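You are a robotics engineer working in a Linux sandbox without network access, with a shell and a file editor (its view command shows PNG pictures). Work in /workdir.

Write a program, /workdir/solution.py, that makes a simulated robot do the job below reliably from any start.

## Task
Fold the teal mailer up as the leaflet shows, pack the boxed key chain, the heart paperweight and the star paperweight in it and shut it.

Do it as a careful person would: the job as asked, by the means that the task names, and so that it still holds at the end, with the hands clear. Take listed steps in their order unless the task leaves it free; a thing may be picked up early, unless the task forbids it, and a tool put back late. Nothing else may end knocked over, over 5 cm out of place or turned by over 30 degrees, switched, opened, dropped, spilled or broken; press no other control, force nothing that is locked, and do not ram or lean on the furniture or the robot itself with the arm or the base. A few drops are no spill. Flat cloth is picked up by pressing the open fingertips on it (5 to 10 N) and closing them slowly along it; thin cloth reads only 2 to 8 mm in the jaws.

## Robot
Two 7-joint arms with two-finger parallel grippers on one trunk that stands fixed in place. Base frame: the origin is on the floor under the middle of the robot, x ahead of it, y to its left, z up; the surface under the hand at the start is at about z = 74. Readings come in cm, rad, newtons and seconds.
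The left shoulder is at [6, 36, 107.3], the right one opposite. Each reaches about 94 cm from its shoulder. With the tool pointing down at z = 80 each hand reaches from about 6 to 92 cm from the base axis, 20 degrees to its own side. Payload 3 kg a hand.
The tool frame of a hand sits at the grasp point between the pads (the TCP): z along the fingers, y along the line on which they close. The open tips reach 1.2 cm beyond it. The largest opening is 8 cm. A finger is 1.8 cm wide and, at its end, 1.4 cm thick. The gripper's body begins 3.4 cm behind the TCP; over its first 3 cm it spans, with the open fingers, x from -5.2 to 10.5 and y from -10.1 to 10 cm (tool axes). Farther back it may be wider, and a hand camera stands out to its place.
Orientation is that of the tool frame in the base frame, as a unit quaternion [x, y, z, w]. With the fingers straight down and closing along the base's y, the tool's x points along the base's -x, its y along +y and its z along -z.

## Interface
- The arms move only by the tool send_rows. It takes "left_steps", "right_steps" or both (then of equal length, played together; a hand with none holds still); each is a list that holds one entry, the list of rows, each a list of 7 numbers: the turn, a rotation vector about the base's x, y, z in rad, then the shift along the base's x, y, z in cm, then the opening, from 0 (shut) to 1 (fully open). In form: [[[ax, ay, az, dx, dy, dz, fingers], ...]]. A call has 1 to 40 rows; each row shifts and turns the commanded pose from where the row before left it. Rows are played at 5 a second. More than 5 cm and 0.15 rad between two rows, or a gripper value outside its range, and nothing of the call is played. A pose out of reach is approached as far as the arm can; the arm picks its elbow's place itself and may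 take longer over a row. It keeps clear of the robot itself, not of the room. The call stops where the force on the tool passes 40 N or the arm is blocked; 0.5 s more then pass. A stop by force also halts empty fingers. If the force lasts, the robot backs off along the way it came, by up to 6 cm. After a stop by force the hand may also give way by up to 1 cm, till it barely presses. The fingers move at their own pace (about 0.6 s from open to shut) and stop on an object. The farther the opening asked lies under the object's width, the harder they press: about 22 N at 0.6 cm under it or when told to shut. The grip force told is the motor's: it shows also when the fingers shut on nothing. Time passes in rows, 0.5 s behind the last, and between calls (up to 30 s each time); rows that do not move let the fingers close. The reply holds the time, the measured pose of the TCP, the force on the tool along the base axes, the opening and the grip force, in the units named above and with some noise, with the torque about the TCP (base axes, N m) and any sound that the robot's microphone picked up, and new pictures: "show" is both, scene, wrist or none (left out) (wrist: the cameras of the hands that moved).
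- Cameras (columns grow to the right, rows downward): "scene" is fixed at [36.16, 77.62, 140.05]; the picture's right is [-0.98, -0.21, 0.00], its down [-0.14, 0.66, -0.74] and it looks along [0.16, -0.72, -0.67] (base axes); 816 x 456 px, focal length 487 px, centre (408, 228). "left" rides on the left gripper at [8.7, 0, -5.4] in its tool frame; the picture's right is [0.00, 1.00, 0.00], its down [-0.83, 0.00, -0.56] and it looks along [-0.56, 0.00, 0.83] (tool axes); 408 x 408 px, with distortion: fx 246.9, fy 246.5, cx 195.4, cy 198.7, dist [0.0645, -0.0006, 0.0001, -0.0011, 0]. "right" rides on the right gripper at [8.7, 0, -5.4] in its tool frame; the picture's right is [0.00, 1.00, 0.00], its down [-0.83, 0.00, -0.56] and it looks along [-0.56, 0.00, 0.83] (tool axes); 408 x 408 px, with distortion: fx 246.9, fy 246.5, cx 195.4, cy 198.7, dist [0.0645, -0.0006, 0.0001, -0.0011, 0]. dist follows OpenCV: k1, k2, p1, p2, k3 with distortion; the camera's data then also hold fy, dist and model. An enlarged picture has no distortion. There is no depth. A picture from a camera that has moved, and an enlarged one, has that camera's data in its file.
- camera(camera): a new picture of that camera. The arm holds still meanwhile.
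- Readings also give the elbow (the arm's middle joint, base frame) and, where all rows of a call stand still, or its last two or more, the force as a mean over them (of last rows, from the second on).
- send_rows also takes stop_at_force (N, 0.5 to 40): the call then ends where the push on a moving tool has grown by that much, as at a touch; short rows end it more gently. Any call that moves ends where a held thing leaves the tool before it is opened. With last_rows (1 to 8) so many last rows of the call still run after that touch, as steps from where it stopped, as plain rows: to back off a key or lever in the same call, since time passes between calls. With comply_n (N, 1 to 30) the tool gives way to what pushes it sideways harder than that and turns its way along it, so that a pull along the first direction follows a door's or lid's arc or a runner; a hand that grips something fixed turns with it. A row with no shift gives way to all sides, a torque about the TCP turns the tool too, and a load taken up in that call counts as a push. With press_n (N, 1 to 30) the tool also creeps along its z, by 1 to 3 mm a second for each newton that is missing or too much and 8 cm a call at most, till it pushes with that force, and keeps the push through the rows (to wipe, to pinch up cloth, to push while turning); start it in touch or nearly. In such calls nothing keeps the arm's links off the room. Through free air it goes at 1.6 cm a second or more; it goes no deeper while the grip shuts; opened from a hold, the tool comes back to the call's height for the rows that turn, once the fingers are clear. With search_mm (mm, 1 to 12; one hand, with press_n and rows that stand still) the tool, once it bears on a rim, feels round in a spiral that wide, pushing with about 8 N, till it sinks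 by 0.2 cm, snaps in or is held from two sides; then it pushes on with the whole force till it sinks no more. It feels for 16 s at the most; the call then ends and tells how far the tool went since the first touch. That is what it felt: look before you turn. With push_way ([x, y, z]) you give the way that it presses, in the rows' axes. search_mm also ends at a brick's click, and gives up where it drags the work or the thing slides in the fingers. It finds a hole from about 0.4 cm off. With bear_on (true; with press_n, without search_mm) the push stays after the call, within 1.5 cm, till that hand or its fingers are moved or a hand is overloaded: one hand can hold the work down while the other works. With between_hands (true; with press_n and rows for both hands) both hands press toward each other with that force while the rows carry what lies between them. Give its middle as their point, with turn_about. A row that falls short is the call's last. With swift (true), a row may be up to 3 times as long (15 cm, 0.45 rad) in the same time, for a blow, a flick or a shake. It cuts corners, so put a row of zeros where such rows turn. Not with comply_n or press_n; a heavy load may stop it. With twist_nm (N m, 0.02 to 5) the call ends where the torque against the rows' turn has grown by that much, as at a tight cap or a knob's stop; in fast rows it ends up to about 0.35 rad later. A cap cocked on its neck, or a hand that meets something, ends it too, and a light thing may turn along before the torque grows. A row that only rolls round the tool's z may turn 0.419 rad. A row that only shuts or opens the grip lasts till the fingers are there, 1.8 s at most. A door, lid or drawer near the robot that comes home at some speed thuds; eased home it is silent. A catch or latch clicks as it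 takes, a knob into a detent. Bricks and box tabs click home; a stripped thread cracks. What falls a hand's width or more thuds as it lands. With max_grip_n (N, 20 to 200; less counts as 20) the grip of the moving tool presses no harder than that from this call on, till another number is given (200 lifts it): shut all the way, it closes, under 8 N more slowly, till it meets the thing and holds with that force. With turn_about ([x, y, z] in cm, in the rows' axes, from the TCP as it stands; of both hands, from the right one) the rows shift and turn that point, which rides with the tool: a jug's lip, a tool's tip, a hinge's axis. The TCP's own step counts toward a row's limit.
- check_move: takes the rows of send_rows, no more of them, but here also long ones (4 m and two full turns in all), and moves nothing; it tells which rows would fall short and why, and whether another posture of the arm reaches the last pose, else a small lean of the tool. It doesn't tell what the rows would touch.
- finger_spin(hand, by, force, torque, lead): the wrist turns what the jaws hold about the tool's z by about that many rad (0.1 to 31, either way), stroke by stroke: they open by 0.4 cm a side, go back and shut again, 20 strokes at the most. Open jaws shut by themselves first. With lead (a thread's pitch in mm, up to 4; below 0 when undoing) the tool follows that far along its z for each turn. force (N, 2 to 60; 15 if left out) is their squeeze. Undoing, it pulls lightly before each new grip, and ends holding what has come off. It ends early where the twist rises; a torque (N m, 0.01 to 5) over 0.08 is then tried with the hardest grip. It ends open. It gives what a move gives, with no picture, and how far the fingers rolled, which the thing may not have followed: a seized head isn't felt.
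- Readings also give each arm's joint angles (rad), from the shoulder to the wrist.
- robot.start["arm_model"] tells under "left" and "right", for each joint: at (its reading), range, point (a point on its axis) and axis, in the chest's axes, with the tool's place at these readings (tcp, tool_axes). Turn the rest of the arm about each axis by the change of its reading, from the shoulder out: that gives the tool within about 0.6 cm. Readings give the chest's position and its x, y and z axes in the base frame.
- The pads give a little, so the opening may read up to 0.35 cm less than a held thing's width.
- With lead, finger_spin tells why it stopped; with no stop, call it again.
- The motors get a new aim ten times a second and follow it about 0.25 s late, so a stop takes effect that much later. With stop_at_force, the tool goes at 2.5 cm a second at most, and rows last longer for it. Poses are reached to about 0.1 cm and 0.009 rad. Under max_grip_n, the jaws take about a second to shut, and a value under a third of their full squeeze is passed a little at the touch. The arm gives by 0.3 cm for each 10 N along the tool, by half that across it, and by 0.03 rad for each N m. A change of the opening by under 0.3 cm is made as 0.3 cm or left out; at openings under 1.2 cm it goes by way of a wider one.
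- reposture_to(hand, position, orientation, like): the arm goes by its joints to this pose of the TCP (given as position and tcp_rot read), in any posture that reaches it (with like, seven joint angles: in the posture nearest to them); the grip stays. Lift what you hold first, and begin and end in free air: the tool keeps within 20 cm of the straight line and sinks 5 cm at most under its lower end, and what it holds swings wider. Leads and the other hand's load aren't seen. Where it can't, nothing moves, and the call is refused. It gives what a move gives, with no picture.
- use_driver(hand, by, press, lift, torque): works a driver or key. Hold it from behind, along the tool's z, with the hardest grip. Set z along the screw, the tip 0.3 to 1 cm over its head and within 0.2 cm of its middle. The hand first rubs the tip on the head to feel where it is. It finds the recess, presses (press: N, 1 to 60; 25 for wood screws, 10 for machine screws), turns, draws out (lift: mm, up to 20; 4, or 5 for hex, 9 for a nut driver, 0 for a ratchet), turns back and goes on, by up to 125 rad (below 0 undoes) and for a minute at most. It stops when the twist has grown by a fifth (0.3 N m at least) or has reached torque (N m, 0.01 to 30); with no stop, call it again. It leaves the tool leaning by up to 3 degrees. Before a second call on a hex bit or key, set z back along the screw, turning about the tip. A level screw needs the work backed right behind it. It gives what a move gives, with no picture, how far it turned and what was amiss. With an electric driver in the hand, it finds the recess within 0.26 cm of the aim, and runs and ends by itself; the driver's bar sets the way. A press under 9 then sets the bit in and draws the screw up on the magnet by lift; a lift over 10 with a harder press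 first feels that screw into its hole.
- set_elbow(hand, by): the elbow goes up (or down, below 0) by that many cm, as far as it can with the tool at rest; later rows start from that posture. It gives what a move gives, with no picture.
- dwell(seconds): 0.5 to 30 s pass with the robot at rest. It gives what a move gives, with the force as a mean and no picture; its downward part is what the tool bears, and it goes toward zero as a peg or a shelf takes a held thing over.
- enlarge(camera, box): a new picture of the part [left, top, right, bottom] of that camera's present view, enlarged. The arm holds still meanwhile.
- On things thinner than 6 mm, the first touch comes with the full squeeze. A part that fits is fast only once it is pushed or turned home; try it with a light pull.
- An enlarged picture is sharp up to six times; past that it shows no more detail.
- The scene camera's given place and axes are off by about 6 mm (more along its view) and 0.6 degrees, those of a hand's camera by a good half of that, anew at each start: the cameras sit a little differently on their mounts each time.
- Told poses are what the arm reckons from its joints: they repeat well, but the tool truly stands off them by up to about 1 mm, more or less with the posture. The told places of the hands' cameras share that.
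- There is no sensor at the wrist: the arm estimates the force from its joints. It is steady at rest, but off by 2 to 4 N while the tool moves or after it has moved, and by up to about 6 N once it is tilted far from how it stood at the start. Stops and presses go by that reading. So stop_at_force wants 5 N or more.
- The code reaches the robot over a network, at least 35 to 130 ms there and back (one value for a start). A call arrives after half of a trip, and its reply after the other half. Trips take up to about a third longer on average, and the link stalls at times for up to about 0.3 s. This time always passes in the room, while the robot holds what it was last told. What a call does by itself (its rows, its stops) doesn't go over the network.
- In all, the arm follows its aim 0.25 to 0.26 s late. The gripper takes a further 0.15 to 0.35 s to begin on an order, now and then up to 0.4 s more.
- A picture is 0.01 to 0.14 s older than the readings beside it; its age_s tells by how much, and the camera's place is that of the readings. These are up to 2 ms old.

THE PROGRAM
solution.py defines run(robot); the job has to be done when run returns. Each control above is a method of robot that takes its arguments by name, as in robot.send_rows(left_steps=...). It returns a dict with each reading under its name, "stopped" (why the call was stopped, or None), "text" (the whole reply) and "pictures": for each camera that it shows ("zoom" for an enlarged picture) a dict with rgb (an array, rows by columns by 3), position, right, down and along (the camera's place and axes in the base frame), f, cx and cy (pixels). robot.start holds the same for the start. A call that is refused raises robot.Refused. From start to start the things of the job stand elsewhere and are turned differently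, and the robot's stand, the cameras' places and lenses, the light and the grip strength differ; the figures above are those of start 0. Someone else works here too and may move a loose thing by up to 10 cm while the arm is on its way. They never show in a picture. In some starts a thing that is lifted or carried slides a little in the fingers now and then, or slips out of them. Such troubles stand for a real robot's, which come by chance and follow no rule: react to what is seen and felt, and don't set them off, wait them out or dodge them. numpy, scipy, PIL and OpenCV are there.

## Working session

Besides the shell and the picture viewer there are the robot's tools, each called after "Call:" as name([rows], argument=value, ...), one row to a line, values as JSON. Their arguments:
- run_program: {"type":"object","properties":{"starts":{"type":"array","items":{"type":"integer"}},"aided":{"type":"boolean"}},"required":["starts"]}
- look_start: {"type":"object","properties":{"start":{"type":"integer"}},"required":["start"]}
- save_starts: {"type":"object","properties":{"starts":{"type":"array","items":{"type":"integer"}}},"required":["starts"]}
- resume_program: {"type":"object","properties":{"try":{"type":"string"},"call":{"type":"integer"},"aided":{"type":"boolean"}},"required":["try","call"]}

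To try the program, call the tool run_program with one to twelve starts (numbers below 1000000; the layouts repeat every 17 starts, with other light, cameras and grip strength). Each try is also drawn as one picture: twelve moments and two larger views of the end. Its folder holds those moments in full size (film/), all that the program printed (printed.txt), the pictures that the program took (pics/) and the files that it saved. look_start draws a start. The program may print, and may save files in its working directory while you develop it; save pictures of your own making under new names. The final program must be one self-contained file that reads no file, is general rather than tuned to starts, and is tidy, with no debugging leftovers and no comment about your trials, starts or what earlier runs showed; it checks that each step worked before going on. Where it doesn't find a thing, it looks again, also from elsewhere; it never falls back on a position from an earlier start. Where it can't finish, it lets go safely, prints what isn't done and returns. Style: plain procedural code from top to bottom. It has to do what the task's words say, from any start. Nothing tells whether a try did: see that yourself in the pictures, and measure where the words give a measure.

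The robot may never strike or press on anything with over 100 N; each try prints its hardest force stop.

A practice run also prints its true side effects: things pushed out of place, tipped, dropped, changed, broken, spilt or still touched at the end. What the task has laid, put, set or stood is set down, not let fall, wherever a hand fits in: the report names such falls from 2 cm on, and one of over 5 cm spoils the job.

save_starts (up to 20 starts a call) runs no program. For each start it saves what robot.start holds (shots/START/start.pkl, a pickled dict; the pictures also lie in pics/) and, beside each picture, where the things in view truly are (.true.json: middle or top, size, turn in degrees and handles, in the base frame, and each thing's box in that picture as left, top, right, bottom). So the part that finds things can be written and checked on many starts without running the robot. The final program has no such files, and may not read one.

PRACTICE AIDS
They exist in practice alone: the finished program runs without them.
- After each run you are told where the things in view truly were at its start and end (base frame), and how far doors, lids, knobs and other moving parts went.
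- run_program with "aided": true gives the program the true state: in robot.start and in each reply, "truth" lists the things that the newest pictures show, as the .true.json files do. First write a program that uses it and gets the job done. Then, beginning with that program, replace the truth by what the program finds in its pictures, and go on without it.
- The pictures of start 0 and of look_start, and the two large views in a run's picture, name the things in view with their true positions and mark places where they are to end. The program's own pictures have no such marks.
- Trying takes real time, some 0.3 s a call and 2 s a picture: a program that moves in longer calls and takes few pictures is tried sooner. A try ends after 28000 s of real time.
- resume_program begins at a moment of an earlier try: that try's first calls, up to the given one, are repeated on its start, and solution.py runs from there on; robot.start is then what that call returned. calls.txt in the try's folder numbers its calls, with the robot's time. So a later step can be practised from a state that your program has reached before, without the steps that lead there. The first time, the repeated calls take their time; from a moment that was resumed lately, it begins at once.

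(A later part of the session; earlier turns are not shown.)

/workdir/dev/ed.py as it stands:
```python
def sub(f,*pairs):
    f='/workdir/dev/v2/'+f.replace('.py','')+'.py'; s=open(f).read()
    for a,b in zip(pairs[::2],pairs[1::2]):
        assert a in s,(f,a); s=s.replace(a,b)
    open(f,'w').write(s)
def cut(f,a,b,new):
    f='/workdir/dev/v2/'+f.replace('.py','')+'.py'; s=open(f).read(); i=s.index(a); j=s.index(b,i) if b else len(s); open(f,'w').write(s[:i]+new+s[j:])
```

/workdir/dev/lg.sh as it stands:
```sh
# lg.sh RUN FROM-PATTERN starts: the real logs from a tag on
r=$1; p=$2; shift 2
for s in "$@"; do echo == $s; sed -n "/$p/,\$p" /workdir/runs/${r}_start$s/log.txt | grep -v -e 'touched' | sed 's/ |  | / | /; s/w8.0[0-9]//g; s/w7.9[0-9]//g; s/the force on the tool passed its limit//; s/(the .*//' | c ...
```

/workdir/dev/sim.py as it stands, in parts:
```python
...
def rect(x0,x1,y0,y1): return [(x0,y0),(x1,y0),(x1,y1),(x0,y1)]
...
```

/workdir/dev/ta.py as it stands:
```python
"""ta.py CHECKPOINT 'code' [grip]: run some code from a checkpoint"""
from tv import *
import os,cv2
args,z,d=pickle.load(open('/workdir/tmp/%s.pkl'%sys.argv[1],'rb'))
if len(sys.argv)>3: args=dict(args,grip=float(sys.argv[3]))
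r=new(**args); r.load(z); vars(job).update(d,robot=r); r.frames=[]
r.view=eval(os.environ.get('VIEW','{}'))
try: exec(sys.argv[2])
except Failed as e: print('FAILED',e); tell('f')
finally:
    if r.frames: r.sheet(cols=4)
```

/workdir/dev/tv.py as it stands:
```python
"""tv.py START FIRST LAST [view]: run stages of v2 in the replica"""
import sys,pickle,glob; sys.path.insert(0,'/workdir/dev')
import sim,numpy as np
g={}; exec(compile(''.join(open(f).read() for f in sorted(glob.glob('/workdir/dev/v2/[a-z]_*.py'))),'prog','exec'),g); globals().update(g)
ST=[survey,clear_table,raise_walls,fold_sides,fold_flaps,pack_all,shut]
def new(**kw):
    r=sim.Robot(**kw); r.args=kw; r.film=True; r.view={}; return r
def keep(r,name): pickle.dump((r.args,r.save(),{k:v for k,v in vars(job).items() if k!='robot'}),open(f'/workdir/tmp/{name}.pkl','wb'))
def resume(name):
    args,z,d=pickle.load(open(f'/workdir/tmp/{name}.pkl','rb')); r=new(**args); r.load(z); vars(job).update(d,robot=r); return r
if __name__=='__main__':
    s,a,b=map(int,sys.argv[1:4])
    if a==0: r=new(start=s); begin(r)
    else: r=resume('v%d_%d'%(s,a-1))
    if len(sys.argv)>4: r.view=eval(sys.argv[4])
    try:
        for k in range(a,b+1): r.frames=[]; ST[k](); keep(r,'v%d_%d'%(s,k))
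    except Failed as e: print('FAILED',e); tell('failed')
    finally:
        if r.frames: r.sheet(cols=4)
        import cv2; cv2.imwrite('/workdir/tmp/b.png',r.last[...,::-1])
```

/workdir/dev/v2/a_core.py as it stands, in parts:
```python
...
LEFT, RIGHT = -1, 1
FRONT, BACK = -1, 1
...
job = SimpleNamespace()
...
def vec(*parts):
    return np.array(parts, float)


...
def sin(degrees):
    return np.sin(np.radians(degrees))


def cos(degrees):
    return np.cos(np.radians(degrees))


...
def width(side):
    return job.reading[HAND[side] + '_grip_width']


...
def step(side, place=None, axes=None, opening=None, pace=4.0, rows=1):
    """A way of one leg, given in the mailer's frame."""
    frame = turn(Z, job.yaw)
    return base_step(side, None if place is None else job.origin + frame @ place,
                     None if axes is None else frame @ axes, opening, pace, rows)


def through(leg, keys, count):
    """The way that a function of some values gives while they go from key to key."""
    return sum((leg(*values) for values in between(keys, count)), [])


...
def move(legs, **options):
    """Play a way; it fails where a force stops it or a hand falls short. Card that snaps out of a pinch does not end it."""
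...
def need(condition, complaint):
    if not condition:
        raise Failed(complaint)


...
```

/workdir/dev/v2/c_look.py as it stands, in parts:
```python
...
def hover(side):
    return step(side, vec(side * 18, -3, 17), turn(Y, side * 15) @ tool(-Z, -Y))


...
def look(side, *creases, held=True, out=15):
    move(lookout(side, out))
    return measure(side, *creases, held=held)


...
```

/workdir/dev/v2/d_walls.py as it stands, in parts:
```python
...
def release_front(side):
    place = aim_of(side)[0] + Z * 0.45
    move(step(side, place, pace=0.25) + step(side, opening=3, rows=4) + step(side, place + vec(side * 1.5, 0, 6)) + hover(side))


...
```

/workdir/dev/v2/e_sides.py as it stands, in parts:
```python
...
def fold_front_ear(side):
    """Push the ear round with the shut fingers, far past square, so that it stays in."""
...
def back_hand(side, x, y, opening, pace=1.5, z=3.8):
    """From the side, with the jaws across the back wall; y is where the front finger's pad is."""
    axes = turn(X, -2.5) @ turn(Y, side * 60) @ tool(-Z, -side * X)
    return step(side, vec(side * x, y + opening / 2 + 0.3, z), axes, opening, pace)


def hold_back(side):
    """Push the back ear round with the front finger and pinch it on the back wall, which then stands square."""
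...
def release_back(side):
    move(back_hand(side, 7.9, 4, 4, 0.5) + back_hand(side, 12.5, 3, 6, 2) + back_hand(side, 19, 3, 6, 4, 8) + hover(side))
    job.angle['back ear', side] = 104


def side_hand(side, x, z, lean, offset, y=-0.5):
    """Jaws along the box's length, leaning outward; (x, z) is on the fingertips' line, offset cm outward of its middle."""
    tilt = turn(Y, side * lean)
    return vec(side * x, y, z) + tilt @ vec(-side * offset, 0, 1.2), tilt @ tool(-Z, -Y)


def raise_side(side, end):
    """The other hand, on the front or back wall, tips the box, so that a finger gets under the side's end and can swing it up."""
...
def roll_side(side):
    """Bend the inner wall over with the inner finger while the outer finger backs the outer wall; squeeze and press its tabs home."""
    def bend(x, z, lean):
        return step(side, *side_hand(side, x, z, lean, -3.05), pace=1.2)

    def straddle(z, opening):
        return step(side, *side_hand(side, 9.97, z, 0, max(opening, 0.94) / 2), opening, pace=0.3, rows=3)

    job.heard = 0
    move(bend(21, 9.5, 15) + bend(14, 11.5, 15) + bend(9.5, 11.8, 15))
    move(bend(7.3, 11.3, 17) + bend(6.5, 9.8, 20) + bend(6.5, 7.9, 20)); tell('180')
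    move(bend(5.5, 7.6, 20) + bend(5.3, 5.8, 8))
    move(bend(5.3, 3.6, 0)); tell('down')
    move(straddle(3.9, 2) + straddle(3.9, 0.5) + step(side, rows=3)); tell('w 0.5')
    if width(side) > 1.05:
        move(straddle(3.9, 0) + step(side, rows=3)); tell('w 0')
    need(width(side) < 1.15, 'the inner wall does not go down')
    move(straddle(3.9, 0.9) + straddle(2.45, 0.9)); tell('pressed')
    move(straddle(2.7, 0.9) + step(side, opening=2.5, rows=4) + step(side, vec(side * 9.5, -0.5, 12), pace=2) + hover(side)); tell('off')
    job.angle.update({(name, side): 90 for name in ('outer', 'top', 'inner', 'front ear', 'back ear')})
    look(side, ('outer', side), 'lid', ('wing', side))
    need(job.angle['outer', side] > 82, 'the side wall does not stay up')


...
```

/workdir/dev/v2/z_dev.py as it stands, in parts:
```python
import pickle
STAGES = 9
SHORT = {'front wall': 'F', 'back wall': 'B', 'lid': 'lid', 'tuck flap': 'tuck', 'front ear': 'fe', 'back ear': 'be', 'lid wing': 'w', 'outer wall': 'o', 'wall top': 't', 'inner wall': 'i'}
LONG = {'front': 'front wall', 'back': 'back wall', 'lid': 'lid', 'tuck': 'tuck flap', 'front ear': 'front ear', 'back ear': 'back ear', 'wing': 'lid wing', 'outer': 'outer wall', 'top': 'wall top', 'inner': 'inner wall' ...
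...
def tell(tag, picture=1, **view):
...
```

```bash
cd /workdir; for r in 043 044 045 046; do echo == $r; grep -E -i 'w 0|down|240|180|click|pressed|off:|seat|squee|stopped' runs/${r}_start16/printed.txt | cut -c1-150 | head -16; done; sh dev/lg.sh 052 'upright' 17 27 | cut -c1-140;  sh dev/lg.sh 051 'upright' 20 21 23 25 26 31 | cut -c1-140 | head -40; ls runs/054_start17/
```

```text
== 043
#9 146 down: d 0.1,0.4,0.2 -2/0 | B87 lt8 li7 lo14 | L 0,1,0 w6.48 R -1,-0,21 w0.58 
#17 159 180: d 0.1,0.5,0.1 -2/0 | lt88 li14 | L 1,-0,3 w3.28 R 4,-2,18 w0.56 
#19 160 240: d 0.1,0.5,0.2 -2/0 | lt93 li37 lbe93 lo90 | L 0,0,1 w3.29 R 4,-4,18 w0.56 
#21 162 down: d 0.1,0.5,0.2 -2/0 | lt98 li51 lbe92 | L -2,-1,4 w3.31 R 2,-2,17 w0.56 
#25 166 squeezed: d 0.1,0.5,0.1 -2/0 | lt70 li110 | L 1,-2,6 w0.92 R 1,-0,18 w0.56 
#27 168 pressed: d 0.1,0.5,0.1 -2/0 |  | L 1,-6,21 w0.92 R 1,0,16 w0.56 
#31 172 off: d 0.0,0.5,0.2 -2/0 | lt52 li62 lo51 lfe88 | L -0,-1,-0 w2.50 R 1,0,17 w0.56 
    stops so far: 1, the hardest at 43 N / stopped in row 17 (left hand): the force on the tool passed its limit at 43 N (the readings are from after 
stopped: stopped in row 17 (left hand): the force on the tool passed its limit at 43 N (the readings are from after the stop); the commanded pose is n
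== 044
#9 172 off: d -0.1,0.1,0.2 0/0 | rfe-34 | L -1,-1,-1 w5.00 R 0,-0,-1 w0.58 
#12 174 off: d -0.0,0.1,0.2 -1/0 |  | L -2,-1,-0 w5.00 R -0,-0,-1 w0.58 
== 045
    heard: click, click
#27 177 off: d 0.0,0.0,0.2 0/0 |  | L -1,-1,0 w2.48 R 2,-1,17 w0.56 
#48 211 down: d 0.0,-0.1,0.4 1/2 | ro14 rt7 ri6 | L 1,-1,10 w0.29 R 0,0,-2 w6.50 
== 046
#4 225 180: d 0.0,0.0,0.2 0/0 | rt88 ro84 ri12 | L 0,-1,14 w0.29 R 0,2,4 w3.29 
#6 226 240: d 0.0,0.0,0.1 0/0 | ro90 rbe97 ri35 | L 0,-1,14 w0.29 R 4,-0,5 w3.35 
#8 227 down: d 0.0,0.0,0.1 0/0 | rbe93 ri48 | L 1,-1,14 w0.29 R 3,1,5 w3.33 
#10 230 w 0.9: d 0.0,0.0,0.1 0/0 | rbe90 ri105 | L -1,-2,13 w0.29 R 2,0,5 w0.94 
    heard: click, click
#12 232 pressed: d -0.0,0.1,0.1 0/0 | ri99 | L -2,-0,12 w0.29 R 8,-5,23 w0.92 
#14 236 off: d 0.0,0.0,0.3 0/1 | ri95 | L -1,-1,9 w0.29 R 1,1,-1 w2.52 
#25 261 wing squeezed: d -0.1,0.2,0.3 1/2 | rw166 lid-54 | L -1,-1,8 w0.29 R 1,-1,-1 w1.13 
#41 300 wing squeezed: d 0.1,0.3,0.3 -1/1 | F90 lid-52 | L -3,0,1 w1.31 R 1,0,8 w0.29 
== 17
#149 258 upright: d -0.1,0.6,0.2 -2/0 | lo90 lt9 | L -2,-0,-1 w6.52 R -4,2,17 w0.58 
#151 261 let go: d -0.1,0.6,0.2 -2/0 | lo45 lt1 li1 rw2 | L -0,1,-1 w3.31 R -2,1,16 w0.58 
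#154 267 180: d -0.1,0.6,0.1 -2/0 | lo85 lt84 li15 | L -1,2,3 w3.31 R 1,-0,15 w0.58 
#157 269 down: d -0.1,0.6,0.1 -2/0 | lo90 lbe93 lt99 li47 lfe92 | L -4,1,8 w3.42 R -0,0,15 w0.58 
#159 272 w 0.9: d 0.0,0.6,0.1 -2/0 | lbe90 lt76 li95 lfe90 | L 2,-2,8 w1.48 R 1,1,15 w0.58 
    stopped in row 4 (left hand):  at 40 N 
not done: stopped in row 4 (left hand):  at 40 N 
#161 274 FAILED: d 0.1,0.7,0.1 -2/0 | lt70 li105 | L -3,-0,2 w1.22 R 2,0,5 w0.58 
== 27
#162 281 upright: d -0.3,0.5,0.2 -2/0 | lo90 lt10 li9 | L -1,2,2 w6.47 R 3,-2,17 w0.55 
#164 284 let go: d -0.3,0.5,0.2 -2/0 | lo45 lt1 li1 | L 2,1,1 w3.26 R 2,-1,17 w0.55 
#167 290 180: d -0.3,0.5,0.1 -2/0 | lo85 lt85 li15 | L 4,2,6 w3.28 R 4,-3,19 w0.55 
#170 292 down: d -0.3,0.5,0.1 -2/0 | lbe93 lo90 lt99 li47 lfe93 | L -6,3,10 w3.40 R 1,-1,16 w0.55 
#172 295 w 0.9: d -0.1,0.6,0.1 -2/0 | lbe90 lt76 li94 lfe90 | L 6,1,11 w1.48 R 4,-1,17 w0.56 
#174 296 pressed: d -0.1,0.6,0.1 -2/0 | L 2,-8,37 w1.53 R 3,0,16 w0.56 
    stopped in row 5 (left hand):  at 40 N 
not done: stopped in row 5 (left hand):  at 40 N 
#176 298 FAILED: d -0.1,0.6,0.2 -2/0 | lt82 li86 | L 1,0,6 w2.52 R 2,0,1 w0.55 
== 20
== 21
== 23
== 25
== 26
== 31
calls.txt
film
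film.png
log.txt
pics
printed.txt
solution.py
view01.pkl
view02.pkl
view03.pkl
view04.pkl
view05.pkl
view06.pkl
view07.pkl
view08.pkl
view09.pkl
view10.pkl
view11.pkl
view12.pkl
view13.pkl
view14.pkl
view15.pkl
view16.pkl
view17.pkl
view18.pkl
view19.pkl
view20.pkl
view21.pkl
view22.pkl
```

```bash
cd /workdir; sed -n 5,32p dev/sim.py | cut -c1-330; python - <<'E'
import cv2,glob
ims=[]
for s in (17,18):
    f=sorted(glob.glob(f'runs/054_start{s}/pics/*scene.png'))
    for k in (-4,-3,-1):
        im=cv2.imread(f[k]); ims.append(cv2.resize(im[170:330,300:500],None,fx=2.2,fy=2.2,interpolation=cv2.INTER_CUBIC))
import numpy as np
cv2.imwrite('tmp/a.png',np.vstack([np.hstack(ims[:3]),np.hstack(ims[3:])]))
E
```

```text
sys.path.insert(0,'/workdir/dev')
from layouts import truth as layout
T=0.145
def ext(P,z0=-T,z1=T): return [(x,y,z) for x,y in P for z in (z0,z1)]
def rect(x0,x1,y0,y1): return [(x0,y0),(x1,y0),(x1,y1),(x0,y1)]
def panels():
    """name,parent,hinge point,axis,crease length,polygons (flat frame)"""
    P=[('front wall','base',(0,-6.15),(-1,0,0),19.2,[rect(-9.6,-1,-13.5,-6.2),rect(1,9.6,-13.5,-6.2),rect(-1,1,-12.5,-6.2)]),
       ('back wall','base',(0,6.15),(1,0,0),19.2,[rect(-9.6,9.6,6.2,13.4)]),
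       ('lid','back wall',(0,13.44),(1,0,0),17.4,[rect(-8.68,8.68,13.5,25.38)]),
       ('tuck flap','lid',(0,25.4),(1,0,0),16.4,[rect(-8.2,8.2,25.45,30.05),rect(-6.2,6.2,30.05,32.05)]+[[(t*8.2,30.05),(t*7.6,31.45),(t*6.2,32.05),(t*6.2,30.05)] for t in (-1,1)])]
    for s,n in ((-1,'left'),(1,'right')):
        m=lambda Q,t=1:[(s*x,t*y) for x,y in Q]; ax=(0,-s,0)
        ear=[[(9.6,13.3),(12.9,13.0),(15.25,11.65),(9.6,11.65)],rect(9.6,15.25,6.9,11.65),[(15.25,6.9),(14.8,6.5),(9.6,6.5),(9.6,6.9)]]
        P+=[(n+' front ear','front wall',(s*9.5,0),ax,6.9,[m(e,-1) for e in ear]),(n+' back ear','back wall',(s*9.5,0),ax,6.9,[m(e) for e in ear]),
            (n+' lid wing','lid',(s*8.68,0),ax,11,[m([(8.72,13.75),(9.5,13.8),(11,14.5),(12.2,15.3),(13.5,16.7),(15.05,18.8),(8.72,18.8)]),m(rect(8.72,15.05,18.8,22.45)),m([(15.05,22.45),(8.72,24.7),(8.72,22.45)])]),
            (n+' outer wall','base',(s*9.82,0),ax,12.5,[m(rect(9.87,17.12,-6.28,6.28))]),
            (n+' wall top',n+' outer wall',(s*17.15,0),ax,12.2,[m(rect(17.17,17.78,-5.95,5.95))]),
            (n+' inner wall',n+' wall top',(s*17.8,0),ax,11.7,[m([(17.83,-5.85),(24.9,-5.55),(24.9,5.55),(17.83,5.85)])])]
    return P
BASE=[rect(-8.95,8.95,-6.1,6.1)]+[[(s*x,y) for x,y in r] for s in (-1,1) for r in (rect(9.45,9.77,-6.1,6.1),rect(8.95,9.45,-1.95,1.95),rect(8.95,9.45,4.5,6.1),rect(8.95,9.45,-6.1,-4.5))]
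def box(x0,x1,y0,y1,z0,z1): return ext(rect(x0,x1,y0,y1),z0,z1)
def cyl(r,z0,z1,cx=0,cy=0): return ext([(cx+r*np.cos(a),cy+r*np.sin(a)) for a in np.arange(10)*np.pi/5],z0,z1)
HAND={'palm':box(-2.0,2.0,-10.1,10.1,-3.5,-3.4)+box(-2.6,2.6,-10.2,10.2,-5,-4.5)+box(-3.15,3.15,-10.2,10.2,-8.5,-6.5)+box(-3.15,3.15,-8,8,-10,-9.9),
      'cam':box(6.8,10.3,-2.3,2.3,-8.5,-5.4)+box(7.2,8.2,-2.3,2.3,-4.4,-4.3),'bump':box(-5.3,-2,-1.6,1.6,-8,-4.7),'bracket':box(2,8,-1.5,1.5,-9.5,-6.5),'wrist':cyl(4.6,-27,-10)}
ITEMS={'boxed key chain':(5.2,8,.03),'heart paperweight':(4.6,4.4,.06),'star paperweight':(4.8,4.5,.05)}
HH=[(0.1,-2.45),(1.2,-1.55),(2,-0.45),(2.3,0.65),(2,1.55),(1.3,1.95),(0.6,1.85),(0.1,1.3)]
OUTLINE={'heart paperweight':HH+[(-x,y) for x,y in HH[::-1]],'star paperweight':[(r*np.sin(k*np.pi/5),r*np.cos(k*np.pi/5)) for k,r in enumerate([2.5,1.3]*5)]}
```

View /workdir/tmp/a.png

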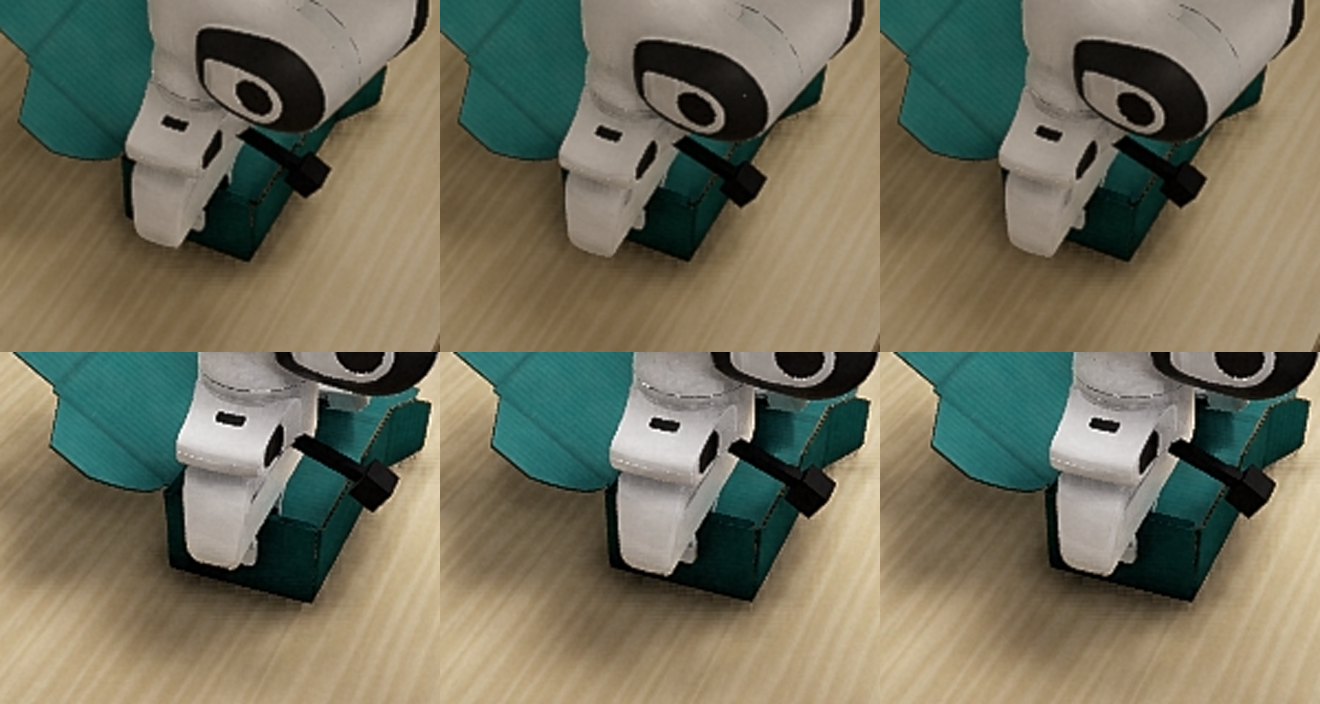

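```bash
cd /workdir; for r in 043 045; do echo == $r; grep -n -A17 'def roll_side' runs/${r}_start16/solution.py | tail -12 | cut -c1-200; done; grep -A8 -B1 ' down: d 0.1,0.5' runs/043_start16/printed.txt | cut -c1-150; head -20 runs/045_start16/printed.txt | cut -c1-150; tail -8 runs/054_start17/calls.txt | cut -c1-260;  grep -c . runs/043_start16/calls.txt; sed -n 66,135p dev/sim.py | cut -c1-260
```

```text
== 043
379-        return step(side, *side_hand(side, 9.97, z, 0, max(opening, 0.94) / 2), opening, pace=0.3, rows=3)
380-
381-    move(bend(21, 9.5, 15) + bend(14, 11.5, 15) + bend(9.5, 11.8, 15)); tell('90')
382-    move(bend(7.3, 11.3, 17) + bend(6.5, 9.8, 20) + bend(6.5, 7.9, 20)); tell('180')
383-    move(bend(5.5, 7.6, 20) + bend(5.3, 5.8, 8)); tell('240')
384-    move(bend(5.3, 3.6, 0)); tell('down')
385-    move(straddle(3.4, 2) + straddle(3.4, 1.3)); tell('w 1.3')
386-    move(straddle(3.4, 0) + step(side, rows=2)); tell('squeezed')
387-    move(straddle(2.8, 0)); tell('pressed')
388-    move(step(side, opening=2.5, rows=4)); tell('open')
389-    move(step(side, vec(side * 9.5, -0.5, 12), pace=2)); tell('off')
390-
== 045
379-        return step(side, *side_hand(side, 9.97, z, 0, max(opening, 0.94) / 2), opening, pace=0.3, rows=3)
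380-
381-    move(bend(21, 9.5, 15) + bend(14, 11.5, 15) + bend(9.5, 11.8, 15)); tell('90')
382-    move(bend(7.3, 11.3, 17) + bend(6.5, 9.8, 20) + bend(6.5, 7.9, 20)); tell('180')
383-    move(bend(5.5, 7.6, 20) + bend(5.3, 5.8, 8)); tell('240')
384-    move(bend(5.3, 3.6, 0)); tell('down')
385-    move(straddle(3.4, 2) + straddle(3.4, 1.3)); tell('w 1.3')
386-    move(straddle(3.4, 0) + step(side, rows=2)); tell('squeezed')
387-    move(straddle(2.8, 0)); tell('pressed')
388-    move(step(side, opening=2.5, rows=4)); tell('open')
389-    move(step(side, vec(side * 9.5, -0.5, 12), pace=2)); tell('off')
390-
#19 160 240: d 0.1,0.5,0.2 -2/0 | lt93 li37 lbe93 lo90 | L 0,0,1 w3.29 R 4,-4,18 w0.56 
#21 162 down: d 0.1,0.5,0.2 -2/0 | lt98 li51 lbe92 | L -2,-1,4 w3.31 R 2,-2,17 w0.56 
#23 164 w 1.3: d 0.0,0.5,0.1 -2/0 | lt74 li98 lbe90 | L 3,-1,8 w1.48 R -0,1,17 w0.56 
#25 166 squeezed: d 0.1,0.5,0.1 -2/0 | lt70 li110 | L 1,-2,6 w0.92 R 1,-0,18 w0.56 
#27 168 pressed: d 0.1,0.5,0.1 -2/0 |  | L 1,-6,21 w0.92 R 1,0,16 w0.56 
#29 170 open: d 0.1,0.5,0.2 -2/0 | li97 | L 1,-2,0 w2.50 R 2,-1,17 w0.56 
#31 172 off: d 0.0,0.5,0.2 -2/0 | lt52 li62 lo51 lfe88 | L -0,-1,-0 w2.50 R 1,0,17 w0.56 
#33 172 look: d 0.0,0.5,0.2 -2/0 |  | L -0,-1,-0 w2.50 R 1,0,17 w0.56 
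    stops so far: 1, the hardest at 43 N / stopped in row 17 (left hand): the force on the tool passed its limit at 43 N (the readings are from after 
stopped: stopped in row 17 (left hand): the force on the tool passed its limit at 43 N (the readings are from after the stop); the commanded pose is n
[-9.3  -1.15  4.52]
#3 166 0.9: d 0.1,0.0,0.1 0/0 | rbe172 li102 lo90 lfe90 lt78 lbe90 B87 F86 lid-52 lw34 | L 2,-2,6 w0.97 R -1,0,18 w0.56 
    heard: click, click
#6 167 4.4 is 4.69: d 0.1,0.0,0.1 0/0 | li100 lt80 | L 3,-3,8 w0.97 R 1,-0,17 w0.56 
#9 168 4.2 is 4.51: d 0.1,0.0,0.1 0/0 |  | L 2,-3,9 w0.99 R 1,-1,17 w0.56 
#12 169 4.0 is 4.34: d 0.1,0.0,0.1 0/0 |  | L 2,-2,9 w0.99 R 1,-1,17 w0.56 
#15 170 3.8 is 4.30: d 0.1,0.0,0.1 0/0 |  | L 1,-3,12 w0.97 R 2,-1,17 w0.56 
#18 172 3.6 is 4.28: d 0.1,0.0,0.1 0/0 |  | L 1,-5,18 w0.97 R 1,-0,16 w0.56 
#21 173 3.4 is 4.23: d 0.1,0.0,0.1 0/0 | li94 lt87 F88 | L 1,-7,22 w0.99 R 1,-1,16 w0.56 
#24 175 open: d 0.1,0.0,0.1 0/0 | li91 lt89 | L 1,-4,15 w2.48 R 1,-1,17 w0.56 
#27 177 off: d 0.0,0.0,0.2 0/0 |  | L -1,-1,0 w2.48 R 2,-1,17 w0.56 
#30 186 holds: d 0.0,0.0,0.1 0/0 |  | L 1,-1,13 w0.29 R 0,-1,16 w0.56 
#32 188 ear free: d 0.0,0.0,0.2 0/0 | rbe104 | L 1,-2,15 w0.29 R -1,-1,-0 w5.96 
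#35 191 look: d 0.0,0.0,0.2 0/0 | rfe-28 | L 4,-1,15 w0.29 R 1,0,-0 w5.96 
#37 194 ear ready: d 0.0,0.0,0.2 0/0 |  | L -0,-1,17 w0.29 R 0,0,-0 w0.00 
#39 199 ear in: d 0.0,0.0,0.2 0/1 | rfe159 | L -1,-1,16 w0.29 R -0,1,-0 w0.00 
#41 201 ear free: d 0.0,0.0,0.2 0/0 | rfe89 | L -1,-0,15 w0.29 R -0,-0,-1 w0.00 
#44 206 lifted: d 0.1,0.8,3.1 0/21 | ro-6 F90 ri2 | L 1,-1,-2 w0.29 R 0,0,4 w6.50 
#46 208 under: d -0.0,0.8,3.1 0/21 |  | L -1,-0,-2 w0.29 R 2,-1,3 w6.48 
#48 211 down: d 0.0,-0.1,0.4 1/2 | ro14 rt7 ri6 | L 1,-1,10 w0.29 R 0,0,-2 w6.50 
158 271.0 s send_rows
159 271.9 s send_rows
160 272.0 s camera
161 274.4 s send_rows
162 274.4 s camera
163 276.2 s send_rows
164 276.2 s camera
165 276.3 s camera
125
class Robot:
    class Refused(Exception): pass
    def __init__(s,start=16,pose=None,mu=.55,grip=float(os.environ.get('GRIP',32)),items=True,stiff=float(os.environ.get('STIFF',1)),spots=None):
        st=pickle.load(open(f'/workdir/shots/{start%17}/start.pkl','rb')); L=layout(start%17); s.L=L
        s.arm={h:Arm(st['arm_model'][h],np.array(st['chest position'])) for h in ('left','right')}
        c=pose or (*L['teal mailer']['centre'][:2],L['teal mailer']['yaw']); s.meshes=[]; s.V={}
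        def geom(name,V,cls,extra=''):
            V=np.array(V,float); s.V[name]=V; lo,hi=V.min(0),V.max(0)
            if 'star' in name: return f'<geom name="{name}" class="{cls}" type="cylinder" size=".0213 .008" {extra}/>'
            if 'paper' in name: return f'<geom name="{name}" class="{cls}" type="box" size=".02 .0222 .008" {extra}/>'
            if len(V)==8 and np.all(np.isclose(V,lo)|np.isclose(V,hi)):
                return f'<geom name="{name}" class="{cls}" type="box" pos="{f3((lo+hi)/200)}" size="{f3((hi-lo)/200)}" {extra}/>'
            s.meshes.append(f'<mesh name="{name}" vertex="{f3(V.ravel()/100)}"/>'); return f'<geom name="{name}" class="{cls}" type="mesh" mesh="{name}" {extra}/>'
        f3=lambda v:' '.join('%.6g'%x for x in v); s.P=panels()
        def kids(n):
            return ''.join(f'<body name="{a}"><joint name="{a}" pos="{hp[0]/100} {hp[1]/100} 0" axis="{f3(ax)}" range="-172 172" solreflimit="0.004 1" solimplimit="0.99 0.999 0.001" armature="2e-5" damping="0.002" solreffriction="0.004 1" solimpfriction="0.99 
        X=f'<body name="base" pos="{c[0]/100} {c[1]/100} {.74+T/100}" euler="0 0 {c[2]}"><freejoint/>'+''.join(geom(f'base#{i}',ext(q),'card') for i,q in enumerate(BASE))+kids('base')+'</body>'
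        eq=act=''; s.items=[n for n in ITEMS if n in L] if items else []
        for n in s.items:
            a,b,m=ITEMS[n]; t=L[n] if not spots else dict(centre=spots[s.items.index(n)][:2],yaw=spots[s.items.index(n)][2]); X+=f'<body name="{n}" pos="{t["centre"][0]/100} {t["centre"][1]/100} .748" euler="0 0 {t["yaw"]}"><freejoint/>'+geom(n+'#0',ext(OUTLIN
        for h in s.arm:
            ps=f'pos="{f3(np.array(st[h+"_position"])/100)}" quat="0 0 1 0"'
            X+=f'<body name="{h} aim" mocap="true" {ps}/><body name="{h}" gravcomp="1" {ps}><freejoint/><inertial pos="0 0 0" mass="2" diaginertia=".022 .022 .022"/>'+''.join(geom(f'{h} {k}#0',v,'hand') for k,v in HAND.items())
            for t,k in ((1,'a'),(-1,'b')):
                X+=f'<body name="{h} {k}" gravcomp="1"><inertial pos="0 0 0" mass=".05" diaginertia="1e-5 1e-5 1e-5"/><joint name="{h} {k}" type="slide" axis="0 {t} 0" range="0 .04" armature=".3"/>'+geom(f'{h} tip#{k}',box(-.9,.9,0,1.4*t,-.7,1.2),'hand')+geom(
                act+=f'<position name="{h} {k}" joint="{h} {k}" kp="4800" kv="60" forcerange="-{grip} {grip}"/>'
            X+='</body>'; eq+=f'<weld body1="{h} aim" body2="{h}" solref="-750 -36" solimp="0.5 0.5 0.01"/><joint joint1="{h} a" joint2="{h} b" solref="0.004 1" solimp="0.99 0.999 0.001"/>'
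        xml=f'''<mujoco><option timestep="0.002" integrator="implicitfast" cone="elliptic" impratio="20" iterations="30"><flag multiccd="enable"/></option><default><geom friction="{mu} .005 .0001" solref="0.005 1" solimp="0.99 0.999 0.0003"/>
        <default class="card"><geom density="150" contype="1" conaffinity="3"/></default><default class="item"><geom contype="1" conaffinity="3"/></default><default class="hand"><geom contype="2" conaffinity="1" density="0"/></default></default>
        <asset>{''.join(s.meshes)}</asset><worldbody><geom name="table#0" type="plane" size="2 2 .1" pos="0 0 .74" contype="1" conaffinity="3" friction=".48 .005 .0001"/>{X}</worldbody><equality>{eq}</equality><actuator>{act}</actuator></mujoco>'''
        m=s.m=mujoco.MjModel.from_xml_string(xml); d=s.d=mujoco.MjData(m)
        s.N=[p[0] for p in s.P]; s.j=np.array([m.joint(n).id for n in s.N]); s.qa=m.jnt_qposadr[s.j]; s.da=m.jnt_dofadr[s.j]
        s.ks=np.array([p[4] for p in s.P])*1.15e-4*stiff; s.ref=np.zeros(16); s.top=np.zeros(16); s.sg=np.zeros(16)
        s.gn=[m.geom(i).name for i in range(m.ngeom)]; s.ishand=np.array([n.startswith(('left ','right ')) and n.split()[1].split('#')[0] in (*HAND,'tip','shank') for n in s.gn])
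        s.p={h:np.array(st[h+'_position']) for h in s.arm}; s.R={h:Rot.from_quat([0,1,0,0]) for h in s.arm}; s.g={h:8. for h in s.arm}; s.gw=dict(s.g); s.gq={h:[] for h in s.arm}
        for h in s.arm:
            for k in 'ab': d.joint(f'{h} {k}').qpos=.04; d.actuator(f'{h} {k}').ctrl=.04
        s.mid={h:m.body(h+' aim').mocapid[0] for h in s.arm}; s.bid={h:m.body(h).id for h in s.arm}
        s.ai={h:[m.actuator(f'{h} {k}').id for k in 'ab'] for h in s.arm}
        a=np.radians(c[2]); s.leaf=dict(centre=[c[0]-9*np.sin(a)+36.5,c[1]+9*np.cos(a)],yaw=90,size=[50,19,26.5])
        s.seed=start; s.hits={}; s.notes={}; s.calls=0; s.frames=[]; s.pull=0.02
        for _ in range(10): s.tick()
        s.start={**st,**s.reply(None)}; s.start['pictures']={}
    def crease(s):
        th=np.degrees(s.d.qpos[s.qa]); s.top=np.maximum(s.top,np.abs(th)); r=s.ref
        tg=.6*np.sign(th)*np.maximum(0,np.abs(th)-14); grow=((tg>r)&(th>14)&(th>r+14))|((tg<r)&(th<-14)&(th<r-14))
        r[grow]+=(tg-r)[grow]*.01/.8
        r[:]=np.where((r>0)&(th<r-31),th+31,r); r[:]=np.where((r<0)&(th>r+31),th-31,r)
        k=s.ks*np.interp(s.top,[24,35,50,70],[3.8,2.6,1.6,1]); m=s.m
        for i in (7,13):
            if th[i]>85 and th[i:i+3].sum()>268 and s.sg[i]==0: s.sg[i]=1; s.heard='heard: click, click'
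            if s.sg[i]: r[i:i+3]=90; k[i:i+3]=.05
        m.jnt_stiffness[s.j]=k*57.3; m.qpos_spring[s.qa]=np.radians(r); m.dof_frictionloss[s.da]=s.ks*np.interp(s.top,[5,30],[2,8])
    def tick(s):
        s.crease(); d=s.d
        for h in s.arm:
            q=s.gq[h]
            while q and q[0][0]<=d.time: s.g[h]=q.pop(0)[1]
            s.gw[h]+=np.clip((s.g[h] if s.g[h]>0 else -1.5)-s.gw[h],-.13,.13); d.ctrl[s.ai[h]]=s.gw[h]/200
        mujoco.mj_step(s.m,d,5)
    def watch(s):
        d=s.d; f=np.zeros(6)
        for i in range(d.ncon):
            a,b=d.contact.geom[i]
            if s.ishand[a] or s.ishand[b]:
                if s.ishand[b]: a,b=b,a
                mujoco.mj_contactForce(s.m,d,i,f)
                if f[0]>.02: k=(s.gn[a].split('#')[0],s.gn[b].split('#')[0]); s.hits[k]=max(s.hits.get(k,0),f[0])
        B={h:a.balls(a.q) for h,a in s.arm.items()}; l,r=B['left'],B['right']
        s.low('arms',(np.linalg.norm(l[:,None,:3]-r[None,:,:3],axis=2)-l[:,None,3]-r[None,:,3]).min())
```

```bash
cd /workdir/dev; pkill -f tv.py; pkill -f 'for s in'; python - <<'E'
s=open('sim.py').read()
s=s.replace("[m([(17.83,-5.85),(24.9,-5.55),(24.9,5.55),(17.83,5.85)])])]","[m([(17.83,-5.85),(24.9,-5.55),(24.9,5.55),(17.83,5.85)])]+[m(rect(24.9,25.17,2.3,4.15),t) for t in (-1,1)])]")
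s=s.replace("if th[i]>85 and th[i:i+3].sum()>268","if th[i]>85 and th[i+1]>80 and th[i:i+3].sum()>268")
s=s.replace('''<default class="hand"><geom contype="2"''','''<default class="hand"><geom friction="{os.environ.get('PAD',mu)} .005 .0001" contype="2"''')
open('sim.py','w').write(s)
E
sed -n '/def save/,/def draw/p' sim.py | cut -c1-250; sed -n '/def report/,/def force/p' sim.py | cut -c1-250; tail -2 ../tmp/r6.txt ../tmp/r9.txt ../tmp/r15.txt ../tmp/r10.txt | cut -c1-150
cat > ../tmp/pre.py <<'E'
fold_front_ear(LEFT); hold_back(LEFT); release_front(RIGHT); hold_back(RIGHT); release_back(LEFT); move(back_hand(RIGHT, 7.9, 6, 0, 0.2, 3.1))
look(LEFT, 'lid', ('front ear', LEFT)); move(hover(LEFT)); raise_side(LEFT, BACK); keep(r,'roll3')
E
python ta.py v3_2 "$(cat ../tmp/pre.py)" | tail -1 | cut -c1-150; for p in 0.55 0.9; do for g in 11 20; do echo PAD $p GRIP $g; PAD=$p python ta.py roll3 'roll_side(LEFT)' $g | cut -c1-120 | grep -v -e ' 180' ; done; done
```

```text
    def save(s):
        st=np.zeros(mujoco.mj_stateSize(s.m,mujoco.mjtState.mjSTATE_INTEGRATION)); mujoco.mj_getState(s.m,s.d,st,mujoco.mjtState.mjSTATE_INTEGRATION)
        return (st,s.ref.copy(),np.c_[s.top,s.sg],dict(s.p),dict(s.R),dict(s.g),dict(s.gw),{h:a.q.copy() for h,a in s.arm.items()})
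    def load(s,z):
        st,s.ref,s.top,s.p,s.R,s.g,s.gw,q=z; s.top,s.sg=s.top.T.copy(); mujoco.mj_setState(s.m,s.d,st,mujoco.mjtState.mjSTATE_INTEGRATION); s.crease(); mujoco.mj_forward(s.m,s.d)
        for h in q: s.arm[h].q=q[h]
        s.start={**s.start,**s.reply(None)}
    def draw(s,eye=(-40,-55,50),at=(0,4,6),size=(330,250),f=480,text=''):
    def report(s):
        t=' '.join(f'{a[0].upper()}.{a.split()[1]}>{b.replace("left ","l ").replace("right ","r ")}:{f:.0f}' for (a,b),f in s.hits.items() if 'tip' not in a or 'table' in b)
        t+=' '+' '.join(f'[{k} {v:.1f}]' for k,v in s.notes.items() if v<(1.5 if ' q' in k else 3)); s.hits={}; s.notes={}; return t.strip()
    def force(s,h): return (s.d.xpos[s.bid[h]]-s.d.mocap_pos[s.mid[h]])*3000
#23 312 let go: d 0.0,0.2,0.2 -1/0 | lo50 lt0 li0 | L 0,0,0 w3.30 R 4,1,7 w0.69 R.palm>r lid wing:4 R.bracket>r lid wing:3 L.shank>l inner wall:0
PAD 0.55 GRIP 11
#4 320 down: d -0.1,0.3,0.1 -1/0 | lbe92 lo90 lt97 li50 | L -1,0,2 w3.36 R 4,1,4 w0.70 R.palm>r lid wing:3 R.bracket>r l
#5 323 w 0.5: d -0.2,0.2,0.3 -1/1 | B87 lbe90 lt89 li79 | L 3,0,0 w1.75 R -2,0,3 w0.70 R.palm>r lid wing:4 R.bracket>r l
#6 324 w 0: d -0.2,0.2,0.3 -1/1 | lt86 li84 | L 1,0,-0 w1.65 R -1,1,3 w0.70 R.palm>r lid wing:3 R.bracket>r lid wing:3
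FAILED the inner wall does not go down
#6 324 f: d -0.2,0.2,0.3 -1/1 |  | L 1,0,-0 w1.65 R -1,1,3 w0.70 
PAD 0.55 GRIP 20
#4 320 down: d -0.0,0.3,0.1 -1/0 | lbe92 lo90 lt97 li50 | L -0,0,2 w3.36 R 4,1,5 w0.70 R.palm>r lid wing:3 R.bracket>r l
#5 323 w 0.5: d -0.2,0.2,0.2 -1/1 | lbe90 lt79 li93 | L -0,-0,0 w1.40 R -0,0,4 w0.70 R.palm>r lid wing:4 R.bracket>r lid
#6 324 w 0: d -0.1,0.2,0.2 -1/1 | lt76 li105 | L -3,-1,0 w0.89 R 2,1,4 w0.69 R.palm>r lid wing:3 R.bracket>r lid wing:3
#7 327 pressed: d -0.1,0.2,0.1 -1/0 | li99 | L 0,-0,21 w1.27 R 2,1,4 w0.69 R.palm>r lid wing:3 R.bracket>r lid wing:3 L.
#8 330 off: d -0.1,0.2,0.1 -1/0 | lw23 | L 0,0,0 w2.50 R 2,0,3 w0.69 R.palm>r lid wing:3 R.bracket>r lid wing:3 L.palm>l
  v0 q0.99 d 0.1,-0.1,0.2 -0/0 lo91/90 lid-64/-63 lw23/23
PAD 0.9 GRIP 11
#4 320 down: d -0.0,0.2,0.1 -1/0 | lbe92 lo90 lt97 li51 | L -0,0,3 w3.34 R 4,0,4 w0.71 R.palm>r lid wing:4 R.bracket>r l
#5 323 w 0.5: d -0.2,0.2,0.3 -1/1 | B87 lbe90 lt89 li79 | L 3,1,-0 w1.75 R -2,-0,4 w0.70 R.palm>r lid wing:4 R.bracket>r
#6 324 w 0: d -0.2,0.2,0.3 -1/1 | lt85 li84 | L 1,0,-0 w1.64 R -1,0,3 w0.70 R.palm>r lid wing:3 R.bracket>r lid wing:3
FAILED the inner wall does not go down
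#6 324 f: d -0.2,0.2,0.3 -1/1 |  | L 1,0,-0 w1.64 R -1,0,3 w0.70 
PAD 0.9 GRIP 20
#4 320 down: d -0.0,0.2,0.1 -1/0 | lbe92 lo90 lt97 li51 | L -0,0,3 w3.34 R 4,0,5 w0.70 R.palm>r lid wing:4 R.bracket>r l
#5 323 w 0.5: d -0.2,0.2,0.2 -1/1 | lbe90 lt81 li91 | L 0,-0,0 w1.47 R -1,0,5 w0.70 R.palm>r lid wing:4 R.bracket>r lid 
#6 324 w 0: d -0.1,0.2,0.2 -1/1 | lt73 li107 | L -3,-2,0 w0.89 R 2,1,4 w0.69 R.palm>r lid wing:3 R.bracket>r lid wing:3
#7 327 pressed: d -0.1,0.2,0.1 -1/0 | lt76 li101 | L -0,-0,22 w1.20 R 2,1,4 w0.69 R.palm>r lid wing:3 R.bracket>r lid wi
#8 330 off: d -0.1,0.2,0.1 -1/0 | lw23 | L 0,0,0 w2.50 R 2,0,3 w0.69 R.palm>r lid wing:3 R.bracket>r lid wing:3 L.palm>l
  v0 q0.99 d 0.0,-0.0,0.2 -0/0 lo90/90 lid-64/-63 lw23/23tail: option used in invalid context -- 2
```

```bash
cd /workdir/dev; grep -o "shank#{k}'.\{0,150\}" sim.py | head -2; python - <<'E'
from ed import *
cut('e_sides',"    def straddle(z, opening):","    job.angle.update({(name, side): 90","""    def squeeze(lean, slant, bite):
        \"\"\"The outer finger lies on the wall's top edge; the inner wall is slant degrees short of upright.\"\"\"
        gap = (0.94 + 3.8 * sin(lean) + 3.8 * cos(lean) * sin(slant)) / (cos(lean) - sin(lean) * sin(slant))
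        return step(side, *side_hand(side, 9.97 + 3.8 * sin(lean), 7.62 - 3.8 * cos(lean), -lean, gap / 2), gap - bite, pace=0.6)

    def straddle(z, opening=0.9):
        return step(side, *side_hand(side, 9.97, z, 0, 0.47), opening, pace=0.3, rows=3)

    job.heard = 0
    move(bend(21, 9.5, 15) + bend(14, 11.5, 15) + bend(9.5, 11.8, 15))
    move(bend(7.3, 11.3, 17) + bend(6.5, 9.8, 20) + bend(6.5, 7.9, 20)); tell('180')
    move(bend(5.5, 7.6, 20) + bend(5.3, 5.8, 8) + bend(5.3, 3.8, 0)); tell('down')
    move(through(squeeze, [(0, 33, 0), (LEAN, 20, 0)], 5)); tell('leant')
    move(through(squeeze, [(LEAN, 20, 0), (LEAN, -1, 0.9)], 8) + step(side, rows=3)); tell('squeezed')
    move(through(squeeze, [(LEAN, -1, 0.9), (0, -1, 0.9)], 8) + step(side, rows=2)); tell('upright')
    need(width(side) < 1.15, 'the inner wall does not go down')
    move(straddle(3.8) + straddle(2.45)); tell('pressed')
    move(straddle(2.7) + step(side, opening=2.5, rows=4) + step(side, vec(side * 9.5, -0.5, 12), pace=2) + hover(side)); tell('off')
""")
sub('z_dev',"STAGES = 9","STAGES = 9\nLEAN = 18")
s=open('ta.py').read().replace("r=new(**args)","if 'MU' in os.environ: args=dict(args,mu=float(os.environ['MU']))\nr=new(**args)")
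open('ta.py','w').write(s)
E
for c in "0.55 0.55 10 18" "0.55 0.55 7 18" "0.55 0.55 7 28" "0.9 0.9 10 18"; do set -- $c; echo MU $1 PAD $2 GRIP $3 LEAN $4; MU=$1 PAD=$2 python ta.py roll3 "g['LEAN']=$4; roll_side(LEFT)" $3 | sed 's/R.[a-z]*>r lid wing:[0-9]*//g' | cut -c1-150 | grep -v -e ' 180' -e ' down' ; done
```

```text
shank#{k}',box(-.9,.9,.15*t,1.4*t,-.7,-.69)+box(-1.05,1.05,.15*t,2.6*t,-3.4,-3.39),'hand')+'</body>'
MU 0.55 PAD 0.55 GRIP 10 LEAN 18
#4 321 leant: d -0.1,0.3,0.1 -1/0 | li62 | L 0,-0,1 w3.99 R 2,1,3 w0.70   L.shank>l outer wall:1
#5 324 squeezed: d -0.2,0.2,0.1 -1/0 | lbe90 lt78 li102 | L -1,-1,2 w1.75 R 2,1,2 w0.70   L.shank>l outer wall:11
#6 327 upright: d -0.1,0.2,0.1 -1/0 |  | L -4,-2,0 w0.90 R 3,2,2 w0.70   L.shank>l outer wall:11
#7 329 pressed: d -0.2,0.2,0.1 -1/0 | lt76 li99 rw15 | L -1,-0,21 w1.27 R 3,1,2 w0.70   L.palm>l wall top:9
#8 332 off: d -0.2,0.2,0.2 -1/0 | lw23 | L 0,0,0 w2.50 R 1,0,1 w0.69   L.palm>l wall top:9
  v0 q0.99 d 0.1,-0.1,0.2 -0/0 lo91/90 lid-62/-60 lw24/23
MU 0.55 PAD 0.55 GRIP 7 LEAN 18
#4 321 leant: d -0.2,0.2,0.2 -1/0 | li61 | L -0,-0,2 w4.02 R 1,0,1 w0.70   L.shank>l outer wall:2
#5 324 squeezed: d -0.4,0.2,0.2 -1/0 | lt78 li94 | L 2,0,-0 w2.46 R -2,0,0 w0.69   L.shank>l outer wall:7
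#6 327 upright: d -0.3,0.2,0.2 -1/0 | lt76 li98 | L -2,-1,1 w1.31 R 1,1,0 w0.70   L.shank>l outer wall:7
#6 327 f: d -0.3,0.2,0.2 -1/0 |  | L -2,-1,1 w1.31 R 1,1,0 w0.70 
MU 0.55 PAD 0.55 GRIP 7 LEAN 28
#4 321 leant: d -0.2,0.2,0.2 -1/0 | lbe90 li62 | L -0,-0,2 w5.40 R 1,0,1 w0.70   L.shank>l outer wall:2
#5 324 squeezed: d -0.3,0.2,0.1 -1/0 | lt74 li101 | L 1,-0,0 w3.02 R -1,0,0 w0.70   L.shank>l outer wall:8
#6 327 upright: d -0.2,0.2,0.2 -1/0 |  | L -2,-1,1 w1.16 R 2,1,0 w0.70   L.shank>l outer wall:8
#6 327 f: d -0.2,0.2,0.2 -1/0 |  | L -2,-1,1 w1.16 R 2,1,0 w0.70 
MU 0.9 PAD 0.9 GRIP 10 LEAN 18
#4 321 leant: d -0.0,0.3,0.1 -1/0 | lbe90 li63 | L 1,-0,1 w3.97 R 4,1,4 w0.71  
#5 324 squeezed: d -0.2,0.2,0.1 -1/0 | lt75 li105 | L -2,-1,1 w1.76 R -0,1,3 w0.71   L.shank>l outer wall:12
#6 327 upright: d -0.1,0.2,0.2 -1/0 |  | L -4,-2,-0 w0.90 R 2,2,3 w0.70   L.shank>l outer wall:11
#7 329 pressed: d -0.1,0.2,0.1 -1/0 | li100 | L -1,-0,21 w1.24 R 2,1,2 w0.70   L.palm>l wall top:9
#8 332 off: d -0.2,0.2,0.2 -1/0 | lw23 | L 0,0,0 w2.50 R 2,0,2 w0.70   L.palm>l wall top:9
  v0 q0.98 d 0.1,-0.0,0.2 -0/0 lo91/90 lid-63/-62 lw24/23
```

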